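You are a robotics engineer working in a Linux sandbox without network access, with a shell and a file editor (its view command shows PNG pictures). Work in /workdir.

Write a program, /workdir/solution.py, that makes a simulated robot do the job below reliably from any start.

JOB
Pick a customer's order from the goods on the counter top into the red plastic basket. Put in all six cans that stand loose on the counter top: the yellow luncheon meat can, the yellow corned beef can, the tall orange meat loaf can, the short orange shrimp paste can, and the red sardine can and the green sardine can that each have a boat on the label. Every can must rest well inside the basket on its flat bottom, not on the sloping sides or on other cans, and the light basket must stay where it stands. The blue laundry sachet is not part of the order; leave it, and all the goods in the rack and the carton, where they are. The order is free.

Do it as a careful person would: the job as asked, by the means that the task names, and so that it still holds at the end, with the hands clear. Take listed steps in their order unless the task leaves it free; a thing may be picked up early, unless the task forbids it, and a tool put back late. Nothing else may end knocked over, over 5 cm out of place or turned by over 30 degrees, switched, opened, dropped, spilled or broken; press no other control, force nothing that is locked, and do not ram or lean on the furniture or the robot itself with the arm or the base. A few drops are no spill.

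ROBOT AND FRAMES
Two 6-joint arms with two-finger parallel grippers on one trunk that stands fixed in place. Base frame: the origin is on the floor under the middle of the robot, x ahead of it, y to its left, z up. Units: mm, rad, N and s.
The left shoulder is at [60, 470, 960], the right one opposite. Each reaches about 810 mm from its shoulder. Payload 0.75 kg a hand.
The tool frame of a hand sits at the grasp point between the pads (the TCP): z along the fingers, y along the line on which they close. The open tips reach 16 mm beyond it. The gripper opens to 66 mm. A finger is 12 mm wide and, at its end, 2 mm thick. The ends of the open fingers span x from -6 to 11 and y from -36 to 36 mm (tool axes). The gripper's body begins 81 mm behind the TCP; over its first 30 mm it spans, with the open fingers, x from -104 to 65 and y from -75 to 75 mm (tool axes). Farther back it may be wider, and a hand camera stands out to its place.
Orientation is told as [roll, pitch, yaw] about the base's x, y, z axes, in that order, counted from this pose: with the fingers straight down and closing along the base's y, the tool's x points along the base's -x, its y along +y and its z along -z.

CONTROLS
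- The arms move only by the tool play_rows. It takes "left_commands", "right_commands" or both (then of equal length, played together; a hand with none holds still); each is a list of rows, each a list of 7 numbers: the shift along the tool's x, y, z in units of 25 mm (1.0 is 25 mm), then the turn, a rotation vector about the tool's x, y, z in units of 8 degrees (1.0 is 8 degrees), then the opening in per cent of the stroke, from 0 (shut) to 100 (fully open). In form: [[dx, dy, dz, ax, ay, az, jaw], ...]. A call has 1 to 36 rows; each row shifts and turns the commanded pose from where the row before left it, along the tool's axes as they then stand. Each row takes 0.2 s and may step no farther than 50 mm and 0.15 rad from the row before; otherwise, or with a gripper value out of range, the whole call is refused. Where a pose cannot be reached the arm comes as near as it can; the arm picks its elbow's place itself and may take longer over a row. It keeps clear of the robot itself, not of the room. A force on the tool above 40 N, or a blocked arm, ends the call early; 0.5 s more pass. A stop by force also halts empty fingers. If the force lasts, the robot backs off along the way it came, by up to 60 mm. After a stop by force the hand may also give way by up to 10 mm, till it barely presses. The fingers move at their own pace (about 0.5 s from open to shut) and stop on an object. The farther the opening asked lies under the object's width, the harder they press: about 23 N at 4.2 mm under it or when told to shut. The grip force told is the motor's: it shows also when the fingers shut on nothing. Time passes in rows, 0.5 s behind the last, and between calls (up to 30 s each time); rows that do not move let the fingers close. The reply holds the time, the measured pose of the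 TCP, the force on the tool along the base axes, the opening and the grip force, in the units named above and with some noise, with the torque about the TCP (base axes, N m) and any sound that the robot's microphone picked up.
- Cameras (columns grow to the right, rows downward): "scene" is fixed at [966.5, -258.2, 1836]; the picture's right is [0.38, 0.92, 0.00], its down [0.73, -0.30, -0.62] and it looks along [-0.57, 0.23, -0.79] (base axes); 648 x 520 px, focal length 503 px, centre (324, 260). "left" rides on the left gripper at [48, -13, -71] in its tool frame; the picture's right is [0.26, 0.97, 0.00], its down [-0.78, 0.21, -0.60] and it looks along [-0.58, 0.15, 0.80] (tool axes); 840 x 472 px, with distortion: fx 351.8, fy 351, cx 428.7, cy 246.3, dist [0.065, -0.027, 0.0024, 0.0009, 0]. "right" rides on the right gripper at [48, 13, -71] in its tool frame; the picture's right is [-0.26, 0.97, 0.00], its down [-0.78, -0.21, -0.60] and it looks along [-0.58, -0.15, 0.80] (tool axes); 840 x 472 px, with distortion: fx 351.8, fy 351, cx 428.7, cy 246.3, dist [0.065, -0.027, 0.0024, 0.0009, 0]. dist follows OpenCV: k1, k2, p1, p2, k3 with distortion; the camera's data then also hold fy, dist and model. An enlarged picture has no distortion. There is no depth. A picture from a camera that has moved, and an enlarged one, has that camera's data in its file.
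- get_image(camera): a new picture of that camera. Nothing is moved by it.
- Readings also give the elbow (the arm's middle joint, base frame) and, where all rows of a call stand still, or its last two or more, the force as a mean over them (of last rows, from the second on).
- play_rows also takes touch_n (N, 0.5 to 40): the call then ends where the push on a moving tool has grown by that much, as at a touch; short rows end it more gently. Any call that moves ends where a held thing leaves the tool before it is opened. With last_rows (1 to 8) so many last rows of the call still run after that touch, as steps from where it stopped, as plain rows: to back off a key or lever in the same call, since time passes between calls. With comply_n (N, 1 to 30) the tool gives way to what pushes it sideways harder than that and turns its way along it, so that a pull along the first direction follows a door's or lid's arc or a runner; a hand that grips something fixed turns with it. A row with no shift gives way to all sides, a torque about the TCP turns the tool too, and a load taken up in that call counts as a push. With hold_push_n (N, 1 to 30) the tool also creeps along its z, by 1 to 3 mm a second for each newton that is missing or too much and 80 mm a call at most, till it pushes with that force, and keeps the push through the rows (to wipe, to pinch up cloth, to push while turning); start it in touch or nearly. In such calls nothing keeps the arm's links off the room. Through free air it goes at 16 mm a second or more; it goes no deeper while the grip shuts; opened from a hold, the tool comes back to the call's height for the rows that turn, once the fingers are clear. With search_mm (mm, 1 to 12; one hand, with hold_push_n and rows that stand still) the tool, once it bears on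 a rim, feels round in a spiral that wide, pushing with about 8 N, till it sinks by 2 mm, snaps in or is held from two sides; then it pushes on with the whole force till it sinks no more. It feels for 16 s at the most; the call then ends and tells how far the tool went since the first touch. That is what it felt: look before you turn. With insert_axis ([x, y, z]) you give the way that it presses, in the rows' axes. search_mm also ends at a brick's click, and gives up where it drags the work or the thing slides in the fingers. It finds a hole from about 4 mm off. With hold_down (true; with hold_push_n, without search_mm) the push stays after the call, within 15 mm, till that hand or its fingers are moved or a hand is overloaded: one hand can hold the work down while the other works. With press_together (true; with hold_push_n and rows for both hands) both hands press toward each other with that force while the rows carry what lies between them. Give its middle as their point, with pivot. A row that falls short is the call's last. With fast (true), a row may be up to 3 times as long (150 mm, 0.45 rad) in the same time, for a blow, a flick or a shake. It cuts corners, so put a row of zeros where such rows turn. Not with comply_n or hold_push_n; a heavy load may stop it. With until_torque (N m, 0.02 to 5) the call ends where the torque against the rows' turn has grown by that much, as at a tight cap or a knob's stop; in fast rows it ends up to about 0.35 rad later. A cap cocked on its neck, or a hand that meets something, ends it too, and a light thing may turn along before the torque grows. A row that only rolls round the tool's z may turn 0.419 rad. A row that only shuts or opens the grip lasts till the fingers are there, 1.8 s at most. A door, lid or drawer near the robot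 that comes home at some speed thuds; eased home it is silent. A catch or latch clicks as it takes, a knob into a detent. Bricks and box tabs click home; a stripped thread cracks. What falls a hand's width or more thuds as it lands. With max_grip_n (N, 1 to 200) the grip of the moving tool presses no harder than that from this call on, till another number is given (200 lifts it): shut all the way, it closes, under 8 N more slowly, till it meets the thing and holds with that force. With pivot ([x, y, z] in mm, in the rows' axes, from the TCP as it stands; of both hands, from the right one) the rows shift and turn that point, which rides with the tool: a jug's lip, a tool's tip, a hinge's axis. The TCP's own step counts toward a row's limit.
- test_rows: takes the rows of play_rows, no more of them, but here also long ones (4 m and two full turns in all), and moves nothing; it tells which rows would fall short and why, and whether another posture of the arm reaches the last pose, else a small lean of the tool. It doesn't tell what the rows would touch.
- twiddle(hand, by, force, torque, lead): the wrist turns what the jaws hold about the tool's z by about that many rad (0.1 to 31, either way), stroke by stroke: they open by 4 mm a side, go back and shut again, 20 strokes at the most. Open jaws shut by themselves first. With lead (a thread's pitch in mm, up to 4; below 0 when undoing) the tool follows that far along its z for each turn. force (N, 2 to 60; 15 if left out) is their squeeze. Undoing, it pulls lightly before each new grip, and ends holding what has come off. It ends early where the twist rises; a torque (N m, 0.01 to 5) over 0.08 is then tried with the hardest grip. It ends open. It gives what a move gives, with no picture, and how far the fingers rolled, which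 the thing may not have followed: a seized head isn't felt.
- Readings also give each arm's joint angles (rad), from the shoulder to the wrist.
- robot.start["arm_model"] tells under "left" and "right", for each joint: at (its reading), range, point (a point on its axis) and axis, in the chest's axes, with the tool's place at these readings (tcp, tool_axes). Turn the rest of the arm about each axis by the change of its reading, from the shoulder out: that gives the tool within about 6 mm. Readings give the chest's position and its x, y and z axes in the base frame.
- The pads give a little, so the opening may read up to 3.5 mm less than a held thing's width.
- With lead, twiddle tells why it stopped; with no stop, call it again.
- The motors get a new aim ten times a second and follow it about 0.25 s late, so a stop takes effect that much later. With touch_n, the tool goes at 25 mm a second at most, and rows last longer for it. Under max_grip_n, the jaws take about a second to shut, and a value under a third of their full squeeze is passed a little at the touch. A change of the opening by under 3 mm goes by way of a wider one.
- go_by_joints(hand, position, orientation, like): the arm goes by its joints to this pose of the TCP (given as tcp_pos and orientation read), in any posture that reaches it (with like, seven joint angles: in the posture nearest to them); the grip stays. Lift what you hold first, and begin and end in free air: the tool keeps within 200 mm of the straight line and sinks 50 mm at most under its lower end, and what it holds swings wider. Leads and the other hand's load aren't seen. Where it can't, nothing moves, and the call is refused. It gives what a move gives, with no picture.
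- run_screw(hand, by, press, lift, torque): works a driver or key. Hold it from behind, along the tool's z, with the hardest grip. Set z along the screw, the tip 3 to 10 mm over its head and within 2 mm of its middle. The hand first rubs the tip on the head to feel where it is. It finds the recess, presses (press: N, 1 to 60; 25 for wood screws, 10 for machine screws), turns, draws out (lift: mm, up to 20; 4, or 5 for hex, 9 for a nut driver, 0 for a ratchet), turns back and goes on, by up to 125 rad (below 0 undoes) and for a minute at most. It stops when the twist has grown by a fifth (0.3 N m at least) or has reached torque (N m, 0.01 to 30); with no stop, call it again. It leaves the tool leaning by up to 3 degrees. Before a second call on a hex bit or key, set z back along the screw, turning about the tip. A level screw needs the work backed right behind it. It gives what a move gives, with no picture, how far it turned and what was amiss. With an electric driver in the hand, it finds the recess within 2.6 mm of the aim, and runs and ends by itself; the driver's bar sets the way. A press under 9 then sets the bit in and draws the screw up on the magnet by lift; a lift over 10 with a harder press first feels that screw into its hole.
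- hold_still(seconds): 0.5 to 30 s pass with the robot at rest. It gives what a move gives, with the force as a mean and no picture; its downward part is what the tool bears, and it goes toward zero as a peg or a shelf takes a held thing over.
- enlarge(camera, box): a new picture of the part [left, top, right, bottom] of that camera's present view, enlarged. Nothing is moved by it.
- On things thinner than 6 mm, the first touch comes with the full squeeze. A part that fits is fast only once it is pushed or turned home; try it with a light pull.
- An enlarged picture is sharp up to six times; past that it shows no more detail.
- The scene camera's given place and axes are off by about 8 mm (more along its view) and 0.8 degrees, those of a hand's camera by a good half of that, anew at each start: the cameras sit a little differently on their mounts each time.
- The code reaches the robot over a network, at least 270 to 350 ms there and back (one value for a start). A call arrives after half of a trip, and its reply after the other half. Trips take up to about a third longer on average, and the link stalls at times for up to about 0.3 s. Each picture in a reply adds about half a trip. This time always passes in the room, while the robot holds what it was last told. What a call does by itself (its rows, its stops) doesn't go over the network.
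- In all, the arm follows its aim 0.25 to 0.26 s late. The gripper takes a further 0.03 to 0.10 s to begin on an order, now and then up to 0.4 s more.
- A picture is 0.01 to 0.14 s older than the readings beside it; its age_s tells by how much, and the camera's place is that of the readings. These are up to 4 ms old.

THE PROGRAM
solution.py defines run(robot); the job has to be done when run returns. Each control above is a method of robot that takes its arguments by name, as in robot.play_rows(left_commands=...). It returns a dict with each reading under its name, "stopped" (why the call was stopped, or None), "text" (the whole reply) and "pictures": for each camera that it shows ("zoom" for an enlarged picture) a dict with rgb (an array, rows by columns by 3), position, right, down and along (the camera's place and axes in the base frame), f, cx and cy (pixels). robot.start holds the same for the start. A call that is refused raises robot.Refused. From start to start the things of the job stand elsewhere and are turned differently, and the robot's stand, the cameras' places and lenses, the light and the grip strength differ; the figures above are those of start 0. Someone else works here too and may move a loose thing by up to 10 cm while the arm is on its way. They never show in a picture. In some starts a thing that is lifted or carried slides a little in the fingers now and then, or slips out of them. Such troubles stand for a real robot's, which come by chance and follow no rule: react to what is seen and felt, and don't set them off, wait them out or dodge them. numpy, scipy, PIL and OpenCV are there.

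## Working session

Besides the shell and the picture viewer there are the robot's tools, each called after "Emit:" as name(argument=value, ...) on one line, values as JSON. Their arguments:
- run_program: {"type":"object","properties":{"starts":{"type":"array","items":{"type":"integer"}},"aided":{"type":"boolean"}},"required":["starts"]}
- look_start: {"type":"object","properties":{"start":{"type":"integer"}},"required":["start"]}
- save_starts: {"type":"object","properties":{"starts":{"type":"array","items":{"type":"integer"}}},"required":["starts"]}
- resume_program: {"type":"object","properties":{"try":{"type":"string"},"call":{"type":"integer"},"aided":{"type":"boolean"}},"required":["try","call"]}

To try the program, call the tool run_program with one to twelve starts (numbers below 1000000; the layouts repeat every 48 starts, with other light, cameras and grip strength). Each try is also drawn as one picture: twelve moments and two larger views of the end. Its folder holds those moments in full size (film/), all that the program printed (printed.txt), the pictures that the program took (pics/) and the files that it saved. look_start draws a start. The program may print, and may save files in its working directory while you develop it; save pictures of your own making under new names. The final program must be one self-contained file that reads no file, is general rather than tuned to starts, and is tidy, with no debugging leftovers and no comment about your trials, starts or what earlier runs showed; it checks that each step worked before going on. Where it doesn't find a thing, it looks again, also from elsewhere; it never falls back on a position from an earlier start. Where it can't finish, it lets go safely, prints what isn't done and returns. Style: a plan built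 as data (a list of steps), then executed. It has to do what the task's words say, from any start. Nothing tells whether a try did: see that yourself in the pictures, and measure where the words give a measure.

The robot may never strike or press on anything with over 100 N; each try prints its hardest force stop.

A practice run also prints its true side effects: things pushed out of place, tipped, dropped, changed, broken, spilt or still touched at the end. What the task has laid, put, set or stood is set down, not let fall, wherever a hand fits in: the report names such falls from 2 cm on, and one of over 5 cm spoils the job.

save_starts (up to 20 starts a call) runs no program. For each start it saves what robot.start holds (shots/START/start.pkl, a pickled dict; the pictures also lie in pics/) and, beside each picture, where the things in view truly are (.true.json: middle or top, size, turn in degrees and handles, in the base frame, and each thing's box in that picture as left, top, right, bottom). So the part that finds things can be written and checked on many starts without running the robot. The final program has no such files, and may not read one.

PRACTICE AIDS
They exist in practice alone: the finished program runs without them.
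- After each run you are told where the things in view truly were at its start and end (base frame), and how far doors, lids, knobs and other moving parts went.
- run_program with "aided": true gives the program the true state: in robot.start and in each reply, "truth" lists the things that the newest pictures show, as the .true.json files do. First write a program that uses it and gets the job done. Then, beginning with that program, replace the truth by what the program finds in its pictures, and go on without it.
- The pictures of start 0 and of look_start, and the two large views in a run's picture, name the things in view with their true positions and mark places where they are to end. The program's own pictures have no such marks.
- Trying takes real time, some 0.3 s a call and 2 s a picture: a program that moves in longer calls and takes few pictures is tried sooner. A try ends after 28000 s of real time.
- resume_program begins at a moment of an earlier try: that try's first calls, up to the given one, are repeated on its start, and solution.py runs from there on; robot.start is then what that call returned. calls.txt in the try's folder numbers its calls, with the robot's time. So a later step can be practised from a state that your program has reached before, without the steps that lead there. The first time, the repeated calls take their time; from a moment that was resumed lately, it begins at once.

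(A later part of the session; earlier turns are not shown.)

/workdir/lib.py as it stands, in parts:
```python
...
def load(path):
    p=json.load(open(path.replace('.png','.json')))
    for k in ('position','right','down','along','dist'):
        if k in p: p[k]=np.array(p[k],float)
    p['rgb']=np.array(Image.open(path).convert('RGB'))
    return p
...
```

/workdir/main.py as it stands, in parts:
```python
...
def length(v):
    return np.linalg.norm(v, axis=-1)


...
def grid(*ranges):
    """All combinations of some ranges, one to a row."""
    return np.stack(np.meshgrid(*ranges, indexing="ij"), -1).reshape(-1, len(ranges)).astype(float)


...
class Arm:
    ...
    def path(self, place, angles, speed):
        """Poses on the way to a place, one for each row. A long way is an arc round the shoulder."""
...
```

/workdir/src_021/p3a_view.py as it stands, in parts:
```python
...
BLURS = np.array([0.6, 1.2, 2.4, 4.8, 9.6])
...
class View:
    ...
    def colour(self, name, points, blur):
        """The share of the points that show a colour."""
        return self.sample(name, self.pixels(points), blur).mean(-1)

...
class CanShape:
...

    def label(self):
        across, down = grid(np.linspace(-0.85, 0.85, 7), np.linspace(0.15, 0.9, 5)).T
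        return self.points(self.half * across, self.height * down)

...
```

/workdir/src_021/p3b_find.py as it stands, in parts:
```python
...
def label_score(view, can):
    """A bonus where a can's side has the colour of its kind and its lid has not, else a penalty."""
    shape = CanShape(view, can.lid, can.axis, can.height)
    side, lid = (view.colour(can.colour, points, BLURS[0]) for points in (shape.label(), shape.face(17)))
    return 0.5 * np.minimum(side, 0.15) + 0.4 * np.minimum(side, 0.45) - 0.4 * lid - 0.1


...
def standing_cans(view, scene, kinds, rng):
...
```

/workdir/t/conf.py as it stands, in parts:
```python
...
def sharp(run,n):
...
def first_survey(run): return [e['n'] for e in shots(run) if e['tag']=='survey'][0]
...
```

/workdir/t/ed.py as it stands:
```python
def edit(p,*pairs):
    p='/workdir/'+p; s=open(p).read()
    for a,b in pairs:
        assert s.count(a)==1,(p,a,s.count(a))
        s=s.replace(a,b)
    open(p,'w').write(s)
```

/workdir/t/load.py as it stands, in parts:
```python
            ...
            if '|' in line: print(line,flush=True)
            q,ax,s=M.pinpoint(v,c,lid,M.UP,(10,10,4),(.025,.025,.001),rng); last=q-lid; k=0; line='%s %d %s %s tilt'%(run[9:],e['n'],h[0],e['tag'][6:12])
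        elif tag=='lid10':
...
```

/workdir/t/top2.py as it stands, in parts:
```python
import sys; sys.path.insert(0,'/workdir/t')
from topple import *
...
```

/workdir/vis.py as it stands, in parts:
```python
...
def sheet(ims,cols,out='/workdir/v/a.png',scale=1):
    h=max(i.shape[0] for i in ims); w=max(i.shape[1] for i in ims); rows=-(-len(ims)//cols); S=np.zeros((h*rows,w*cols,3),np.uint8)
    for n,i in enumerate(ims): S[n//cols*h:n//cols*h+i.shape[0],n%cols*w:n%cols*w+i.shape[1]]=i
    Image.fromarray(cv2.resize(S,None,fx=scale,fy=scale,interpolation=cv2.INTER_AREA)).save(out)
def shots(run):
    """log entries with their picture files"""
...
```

View /workdir/v/a.png

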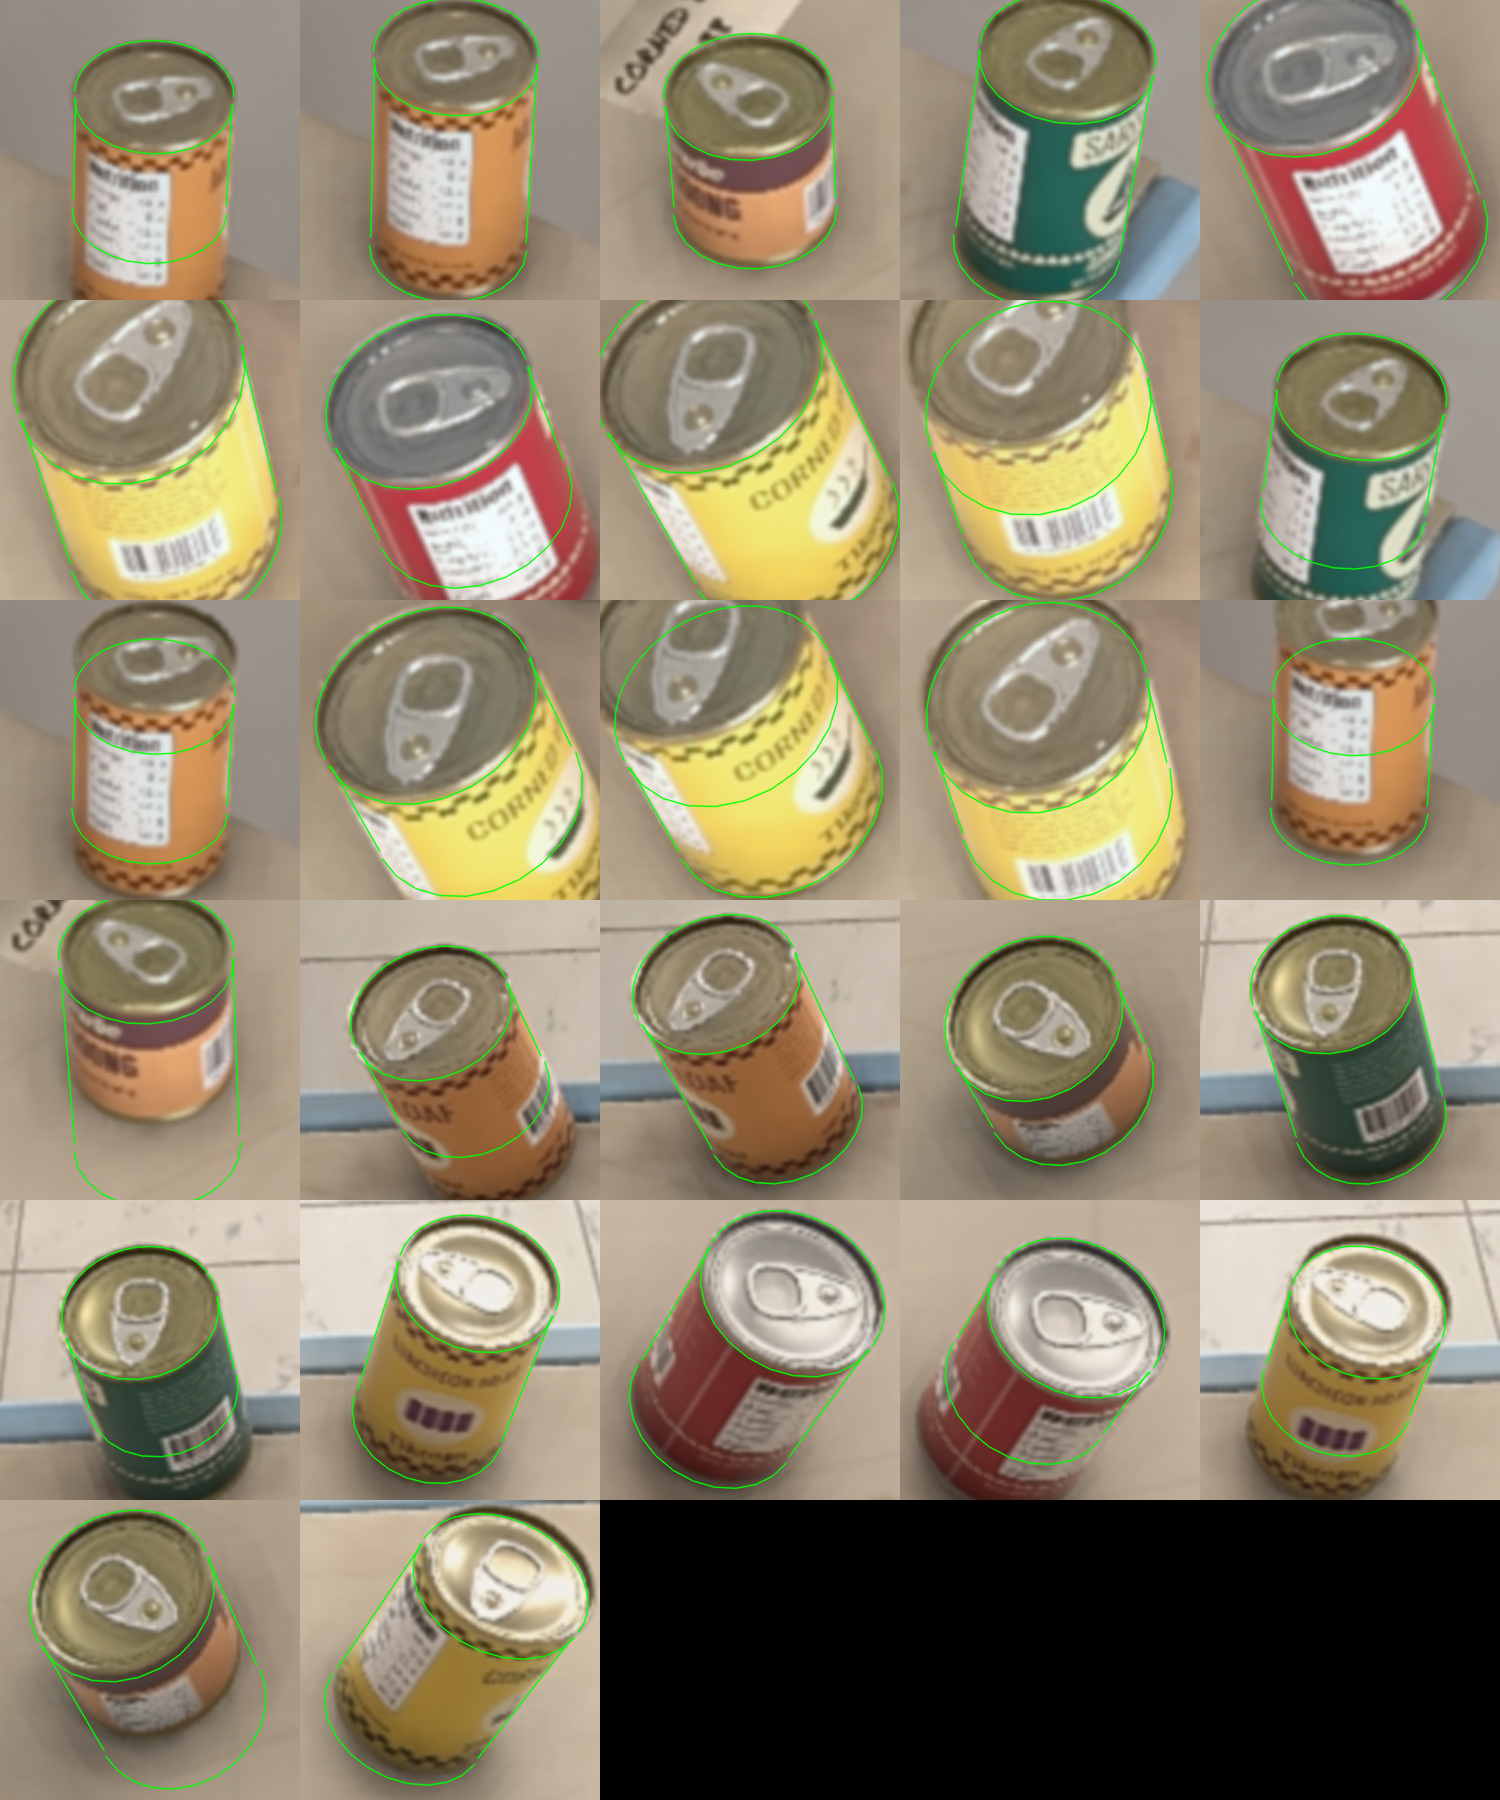

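```bash
cd /workdir && for f in runs/01[6-9]*/notes.txt runs/02*/notes.txt; do awk -v f=$f '/^MOVE/{m=$4" "$5" "$6" "$7" "$8" "$NF} /   loc /{if($5<0.57) print substr(f,6,11), $2,$3,$5, m}' $f; done
cat > t/e3.py <<'EOF'
from ed import edit
edit('src/p3a_view.py',
('''    def label(self):
        across, down = grid(np.linspace(-0.85, 0.85, 7), np.linspace(0.15, 0.9, 5)).T
''','''    def label(self, first=0.15, last=0.9):
        across, down = grid(np.linspace(-0.85, 0.85, 7), np.linspace(first, last, 5)).T
'''))
edit('src/p3b_find.py',
('''    """A bonus where a can's side has the colour of its kind and its lid has not, else a penalty."""
''','''    """A bonus where a can's side has the colour of its kind and its lid has not, else a penalty.

    A part of the tall orange can looks like the short one, but the colour goes on beyond it.
    """
'''),
('''    return 0.5 * np.minimum(side, 0.15) + 0.4 * np.minimum(side, 0.45) - 0.4 * lid - 0.1
''','''    beyond = view.colour("orange", shape.label(1.12, 1.4), BLURS[0]) if can.kind == "short" else 0
    return 0.5 * np.minimum(side, 0.15) + 0.4 * np.minimum(side, 0.45) - 0.4 * lid - np.minimum(beyond, 0.3) - 0.1
'''))
EOF
cd t && python e3.py && cd .. && sh build.sh && cat > t/conf2.py <<'EOF'
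import sys; sys.path.insert(0,'/workdir/t')
from conf import *
for run in sys.argv[1:]:
  try: v,sc,e=sharp(run,first_survey(run))
  except Exception as x: print(run,'skip',repr(x)[:50]); continue
  S=sorted(M.standing_cans(v,sc,set(M.ORDER),rng),key=lambda s:-s.score); T=[(dev.KIND.get(n,n),np.array(t['centre'][:2])) for n,t in e['things'].items() if n not in('basket','carton')]
  out=[]
  for k in ('short','orange','yellow','red','green'):
    ok=lambda s: any(kk==k and M.length(xy-s.can.xy)<14 for kk,xy in T)
    good=sorted({round(s.score,2) for s in S if s.can.kind==k and ok(s)})[::-1][:1+(k=='yellow')]; bad=max([s.score for s in S if s.can.kind==k and not ok(s)],default=0)
    out.append('%s %s/%.2f'%(k,good,bad))
  print(run[5:],'  '.join(out),flush=True)
EOF
python t/conf2.py runs/018* runs/020* runs/022*
```

```text
018_start1/ 86 d4 0.56 left short[380, 52] [-20. 35. 14.0
018_start12 177 d7 0.56 right green[460, -240] lying -6! slant
018_start12 179 d4 0.56 right green[460, -240] lying -6! slant
018_start7/ 32 d7 0.56 left red[573, 185] [-10. 60. drawn
020_start34 119 d7 0.55 right orange[456, -422] [10. 47. 0.0
020_start54 52 d7 0.55 left yellow[406, 596] [20. 28. 0.0
022_start17 71 d11 0.46 right short[574, -415] [10. 41. 0.0
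022_start17 76 d7 0.50 right short[574, -415] [10. 41. 0.0
022_start17 78 d4 0.46 right short[574, -415] [10. 41. 0.0
022_start17 80 d4 0.30 right short[574, -415] [10. 41. 0.0
022_start19 71 d11 0.48 right short[390, -357] [ 0. 0.0
022_start19 76 d7 0.43 right short[390, -357] [ 0. 0.0
022_start19 78 d4 0.49 right short[390, -357] [ 0. 0.0
022_start19 80 d4 0.43 right short[390, -357] [ 0. 0.0
022_start19 82 d4 0.48 right short[390, -357] [ 0. 0.0
022_start19 84 d4 0.48 right short[390, -357] [ 0. 0.0
022_start19 86 d4 0.51 right short[390, -357] [ 0. 0.0
022_start19 120 d11 0.49 right short[383, -359] [20. 41. 0.0
022_start19 125 d7 0.53 right short[383, -359] [20. 41. 0.0
022_start19 127 d4 0.41 right short[383, -359] [20. 41. 0.0
022_start19 129 d4 0.37 right short[383, -359] [20. 41. 0.0
022_start19 180 d7 0.47 right orange[414, -352] [-30. 53. 0.0
022_start19 244 d7 0.48 right short[607, -55] lying 84! slant
018_start0 short [np.float32(0.66)]/0.58  orange [np.float64(0.82)]/0.68  yellow [np.float64(0.74), np.float64(0.72)]/0.62  red [np.float64(0.84)]/0.62  green [np.float64(0.83)]/0.61
018_start1 short [np.float32(0.76)]/0.55  orange [np.float64(0.79)]/0.62  yellow [np.float64(0.84), np.float64(0.7)]/0.61  red [np.float64(0.87)]/0.59  green [np.float64(0.77)]/0.61
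018_start10 short [np.float32(0.74)]/0.49  orange [np.float64(0.69)]/0.59  yellow [np.float64(0.84), np.float64(0.42)]/0.61  red [np.float64(0.83)]/0.59  green [np.float64(0.74)]/0.59
018_start12 short [np.float32(0.7)]/0.47  orange [np.float64(0.85)]/0.56  yellow [np.float64(0.78), np.float64(0.75)]/0.60  red [np.float64(0.53)]/0.60  green [np.float64(0.76)]/0.60
018_start14 short [np.float32(0.71)]/0.47  orange [np.float64(0.72)]/0.61  yellow [np.float64(0.64), np.float64(0.56)]/0.59  red [np.float64(0.84)]/0.57  green [np.float64(0.81)]/0.58
018_start15 short [np.float32(0.77)]/0.49  orange [np.float64(0.82)]/0.59  yellow [np.float64(0.82), np.float64(0.76)]/0.59  red [np.float64(0.62)]/0.59  green [np.float64(0.84)]/0.57
018_start3 short [np.float32(0.77)]/0.59  orange [np.float64(0.75)]/0.61  yellow [np.float64(0.86), np.float64(0.58)]/0.56  red [np.float64(0.58)]/0.61  green [np.float64(0.79)]/0.61
018_start7 short [np.float32(0.68)]/0.55  orange [np.float64(0.85)]/0.58  yellow [np.float64(0.78), np.float64(0.73)]/0.60  red [np.float64(0.69)]/0.60  green [np.float64(0.84)]/0.60
020_start15 short [np.float32(0.77)]/0.49  orange [np.float64(0.82)]/0.59  yellow [np.float64(0.82), np.float64(0.76)]/0.59  red [np.float64(0.63)]/0.59  green [np.float64(0.84)]/0.57
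020_start34 short [np.float32(0.73)]/0.60  orange [np.float64(0.89)]/0.59  yellow [np.float64(0.77), np.float64(0.6)]/0.64  red [np.float64(0.24)]/0.64  green [np.float64(0.85)]/0.64
020_start50 short [np.float32(0.86)]/0.55  orange [np.float64(0.83)]/0.63  yellow [np.float64(0.79), np.float64(0.78)]/0.63  red [np.float64(0.83)]/0.63  green [np.float64(0.89)]/0.58
020_start53 short [np.float32(0.77)]/0.50  orange [np.float64(0.7)]/0.53  yellow [np.float64(0.77), np.float64(0.67)]/0.52  red [np.float64(0.76)]/0.56  green [np.float64(0.65)]/0.53
020_start54 short [np.float32(0.78)]/0.48  orange [np.float64(0.8)]/0.64  yellow [np.float64(0.89), np.float64(0.85)]/0.59  red [np.float64(0.67)]/0.64  green [np.float64(0.78)]/0.64
020_start56 short [np.float32(0.65)]/0.51  orange [np.float64(0.76)]/0.64  yellow [np.float64(0.69), np.float64(0.67)]/0.61  red [np.float64(0.87)]/0.52  green [np.float64(0.63)]/0.61
020_start57 short [np.float32(0.83)]/0.54  orange [np.float64(0.85)]/0.63  yellow [np.float64(0.76), np.float64(0.75)]/0.63  red [np.float64(0.77)]/0.63  green [np.float64(0.88)]/0.60
020_start68 short [np.float32(0.75)]/0.54  orange [np.float64(0.89)]/0.58  yellow [np.float64(0.79), np.float64(0.75)]/0.63  red [np.float64(0.68)]/0.63  green [np.float64(0.55)]/0.63
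022_start15 short [np.float32(0.77)]/0.49  orange [np.float64(0.82)]/0.59  yellow [np.float64(0.82), np.float64(0.76)]/0.59  red [np.float64(0.63)]/0.59  green [np.float64(0.84)]/0.57
022_start16 short [np.float32(0.66)]/0.45  orange [np.float64(0.67)]/0.58  yellow [np.float64(0.72), np.float64(0.69)]/0.57  red [np.float64(0.8)]/0.51  green [np.float64(0.51)]/0.57
022_start17 short [np.float32(0.8)]/0.53  orange [np.float64(0.81)]/0.55  yellow [np.float64(0.77)]/0.55  red [np.float64(0.8)]/0.55  green [np.float64(0.77)]/0.55
022_start18 short [np.float32(0.73)]/0.58  orange [np.float64(0.69)]/0.58  yellow [np.float64(0.84), np.float64(0.68)]/0.55  red [np.float64(0.8)]/0.58  green [np.float64(0.78)]/0.58
022_start19 short [np.float32(0.71)]/0.61  orange [np.float64(0.75)]/0.65  yellow [np.float64(0.82), np.float64(0.63)]/0.65  red [np.float64(0.75)]/0.65  green [np.float64(0.91)]/0.56
022_start21 short [np.float32(0.7)]/0.41  orange [np.float64(0.84)]/0.58  yellow [np.float64(0.74), np.float64(0.69)]/0.59  red [np.float64(0.77)]/0.59  green [np.float64(0.65)]/0.59
022_start22 short [np.float32(0.74)]/0.41  orange [np.float64(0.74)]/0.57  yellow [np.float64(0.67), np.float64(0.46)]/0.55  red [np.float64(0.81)]/0.61  green [np.float64(0.68)]/0.55
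022_start23 short [np.float32(0.68)]/0.57  orange [np.float64(0.77)]/0.58  yellow [np.float64(0.78), np.float64(0.31)]/0.58  red [np.float64(0.83)]/0.55  green [np.float64(0.78)]/0.58
```

```bash
cd /workdir && python - <<'EOF'
import sys; sys.path.insert(0,'/workdir')
from vis import *
ims=[]
for run,ns in (('runs/022_start22',(69,)),('runs/022_start19',(180,244,215,226)),('runs/022_start15',(191,193,195))):
    for e in shots(run):
        if e['n'] in ns:
            im=lib.load(e['file'])['rgb'].copy(); cv2.putText(im,'%s %d %s'%(run[9:],e['n'],e['tag']),(5,25),0,0.8,(0,255,0),2); ims.append(im)
sheet(ims,3,scale=0.6)
EOF
sed -n '/^MOVE 204/,/^SURVEY 270/p' runs/022_start19/notes.txt | grep -v SURV | cut -c1-200; sed -n '/drawn/,/^SURVEY/p' runs/022_start15/notes.txt | cut -c1-200 | head -12
```

```text
MOVE 204 t538 right short[604, -56] lying 85! [101.3  45.8 -22. ] -> short[404, -320] lying -60! [-60.  48.   0.] depth 27.0 8.0 slant 
   loc 206 d11 clear 0.59 moved [ 6.9 -2.6  1.6] lid-tcp [ 170.3   11.7 -154.5] err [-3.6 -0.4 -1.9] ('seen-true', array([-0.2,  5.4,  1.8]))
   loc 211 d7 clear 0.59 moved [ 9.6 -6.4  7.7] lid-tcp [ 62.1 -39.3 -33.3] err [-0.2 -2.8 -3.2] ('seen-true', array([ 8.1, -0.8,  9.4]))
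   loc 213 d4 clear 0.66 moved [-0.4 -3.3  1.2] lid-tcp [ 63.4 -30.2 -47.1] err [-0.2 -1.6  4.3] ('seen-true', array([ 7.6, -4.1, 10.3]))
   loc 215 d4 clear 0.58 moved [ 5.7 26.2 -6.3] lid-tcp [ 57.5 -18.5  -2.8] err [ 0.6 -2.5 -4.2] ('seen-true', array([15.3, 21.8,  3.8]))
   loc 217 d4 clear 0.63 moved [ -7.4 -24.5   6.2] lid-tcp [ 43.2 -19.3 -38.2] err [ 0.1 -0.5 -0.1] ('seen-true', array([ 5.2, -2.5, 10.2]))
   loc 219 d4 clear 0.68 moved [ 2.7 -2.4 -0.9] lid-tcp [ 63.8 -33.5 -39.4] err [-0.2  0.8 -2.1] ('seen-true', array([ 7.7, -4.9,  9.3]))
   loc 221 d4 clear 0.66 moved [  6.5  20.8 -10.8] lid-tcp [ 55.  -16.8 -14.9] err [ 2.9 -2.7 -3. ] ('seen-true', array([11.8, 15.9, -1.7]))
   loc 223 d4 clear 0.71 moved [ -6.1 -19.6  11.9] lid-tcp [ 45.1 -26.5 -29.4] err [-1.1  0.8 -2. ] ('seen-true', array([ 5.1, -3.6, 10.1]))
   loc 225 d4 clear 0.67 moved [ 1.7 -0.8 -0.5] lid-tcp [ 67.2 -33.2 -41.1] err [-1.6  0.4 -1.6] ('seen-true', array([ 7.1, -4.5,  9.7]))
   loc 227 d4 clear 0.57 moved [  5.3  17.2 -11.2] lid-tcp [ 51.1 -16.1 -13.4] err [-0.  -2.6 -4.2] ('seen-true', array([12.5, 11.8, -1.6]))
!! 227 Trouble: the fingers could not be set round the short can.
PLAN 237 cpu240 [('r', 'short', 'short[404, -320] lying -60!')]
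MOVE 237 t615 right short[607, -55] lying 84! [-80.  -32.6  28.5] -> short[404, -320] lying -60! [120. -36.   0.] depth 27.0 8.0 slant 
   loc 239 d11 clear 0.60 moved [ 8.9 -1.6  0.6] lid-tcp [ 171.3   10.7 -156.1] err [-2.4  0.8 -1.3] ('seen-true', array([1.3, 6.2, 0.7]))
   loc 244 d7 clear 0.48 moved [-2.5 -1.1  9.3] lid-tcp [-56.2  35.5 -34.4] err [-0.7 -3.4 -4.6] ('seen-true', array([-1.5,  5.1, 10.2]))
   loc 246 d4 clear 0.61 moved [-2.   0.6  2.8] lid-tcp [-54.   34.5 -50.4] err [ 0.2 -0.7  1.6] ('seen-true', array([-2.3,  5.6, 11.9]))
   loc 248 d4 clear 0.61 moved [ 0.9 -4.5 -1.9] lid-tcp [-26.1  11.1  -2.2] err [ 0.8 -1.6 -3.2] ('seen-true', array([-1.2,  1.1,  9. ]))
   shut 249 w 52.4 F [-17.1 -11.    0.5]
   load 251 clear 0.59 foot moved [ 1.3  0.8 -3.3] axis [-1.6 -0.8  2.2]  err [-3.  -0.4 -2.2] w 52.4 ('true-read', array([  3.7,  25.8, -30.7]), 'tilt', 69)
   STOP 252 None [('right hand out of reach, approached as far as the arm can', 'row 31 (row 31: joint 5 at its end (1 is at the shoulder); short by 7.0 mm and 0.122 rad)')]
   load 255 clear 0.67 foot moved [ 0.1  0.3 -6.1] axis [-0.3  0.1  5.7] TAKEN err [-0.7 -0.2  0.8] w 52.5 ('true-read', array([ 16.5, -29.7, -20.1]), 'tilt', 82)
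   load 258 clear 0.69 foot moved [ 0.3 -0.1 -0.1] axis [-0.5 -0.1  1.6]  err [-0.8 -0.4  2.4] w 52.5 ('true-read', array([ 18.9, -29.7, -19.5]), 'tilt', 82)
   open 259 place [ 391.2 -290.1  941.9] err [1.1 0.6 3.3] F [4.  4.4 9.7]
MOVE 187 t383 left red[648, 199] [ 5. 75.  0.] -> red[513, 187] [ 5. 75.  0.] depth 36.0 18.0 slant drawn
   loc 193 d7 clear 0.63 moved [-0.8  7.8 -2.9] lid-tcp [71.5  7.1 15.3] err [-1.6  0.  -1.8] ('seen-true', array([ 0.6,  8.3, -3.1]))
   loc 195 d4 clear 0.61 moved [ 1.3 -0.  -0.5] lid-tcp [71.4  0.  15.5] err [-1.1 -0.3 -0.7] ('seen-true', array([ 1.3,  7.8, -3.6]))
   loc 197 d4 clear 0.67 moved [-1.4 -1.1  0.8] lid-tcp [15.7 -0.7 33.2] err [-0.4 -0.3 -1.7] ('seen-true', array([ 0.2,  6.8, -2.8]))
   shut 198 w 53.1 F [-14.6   9.2   3.3]
   open 201 place [511.  195.1 917.2] err [1.8 0.6 2.5] F [0.  3.1 6.3]
SURVEY 212 t456 cpu188 green[497, 7]P e1; yellow[387, -63]P e4; red[513, 184] e4; yellow[376, 10]P e4; orange[455, -44]P e5; short[439, 38]P e2 | scores [0.94, 0.93, 0.92, 0.88, 0.83, 0.77]
```

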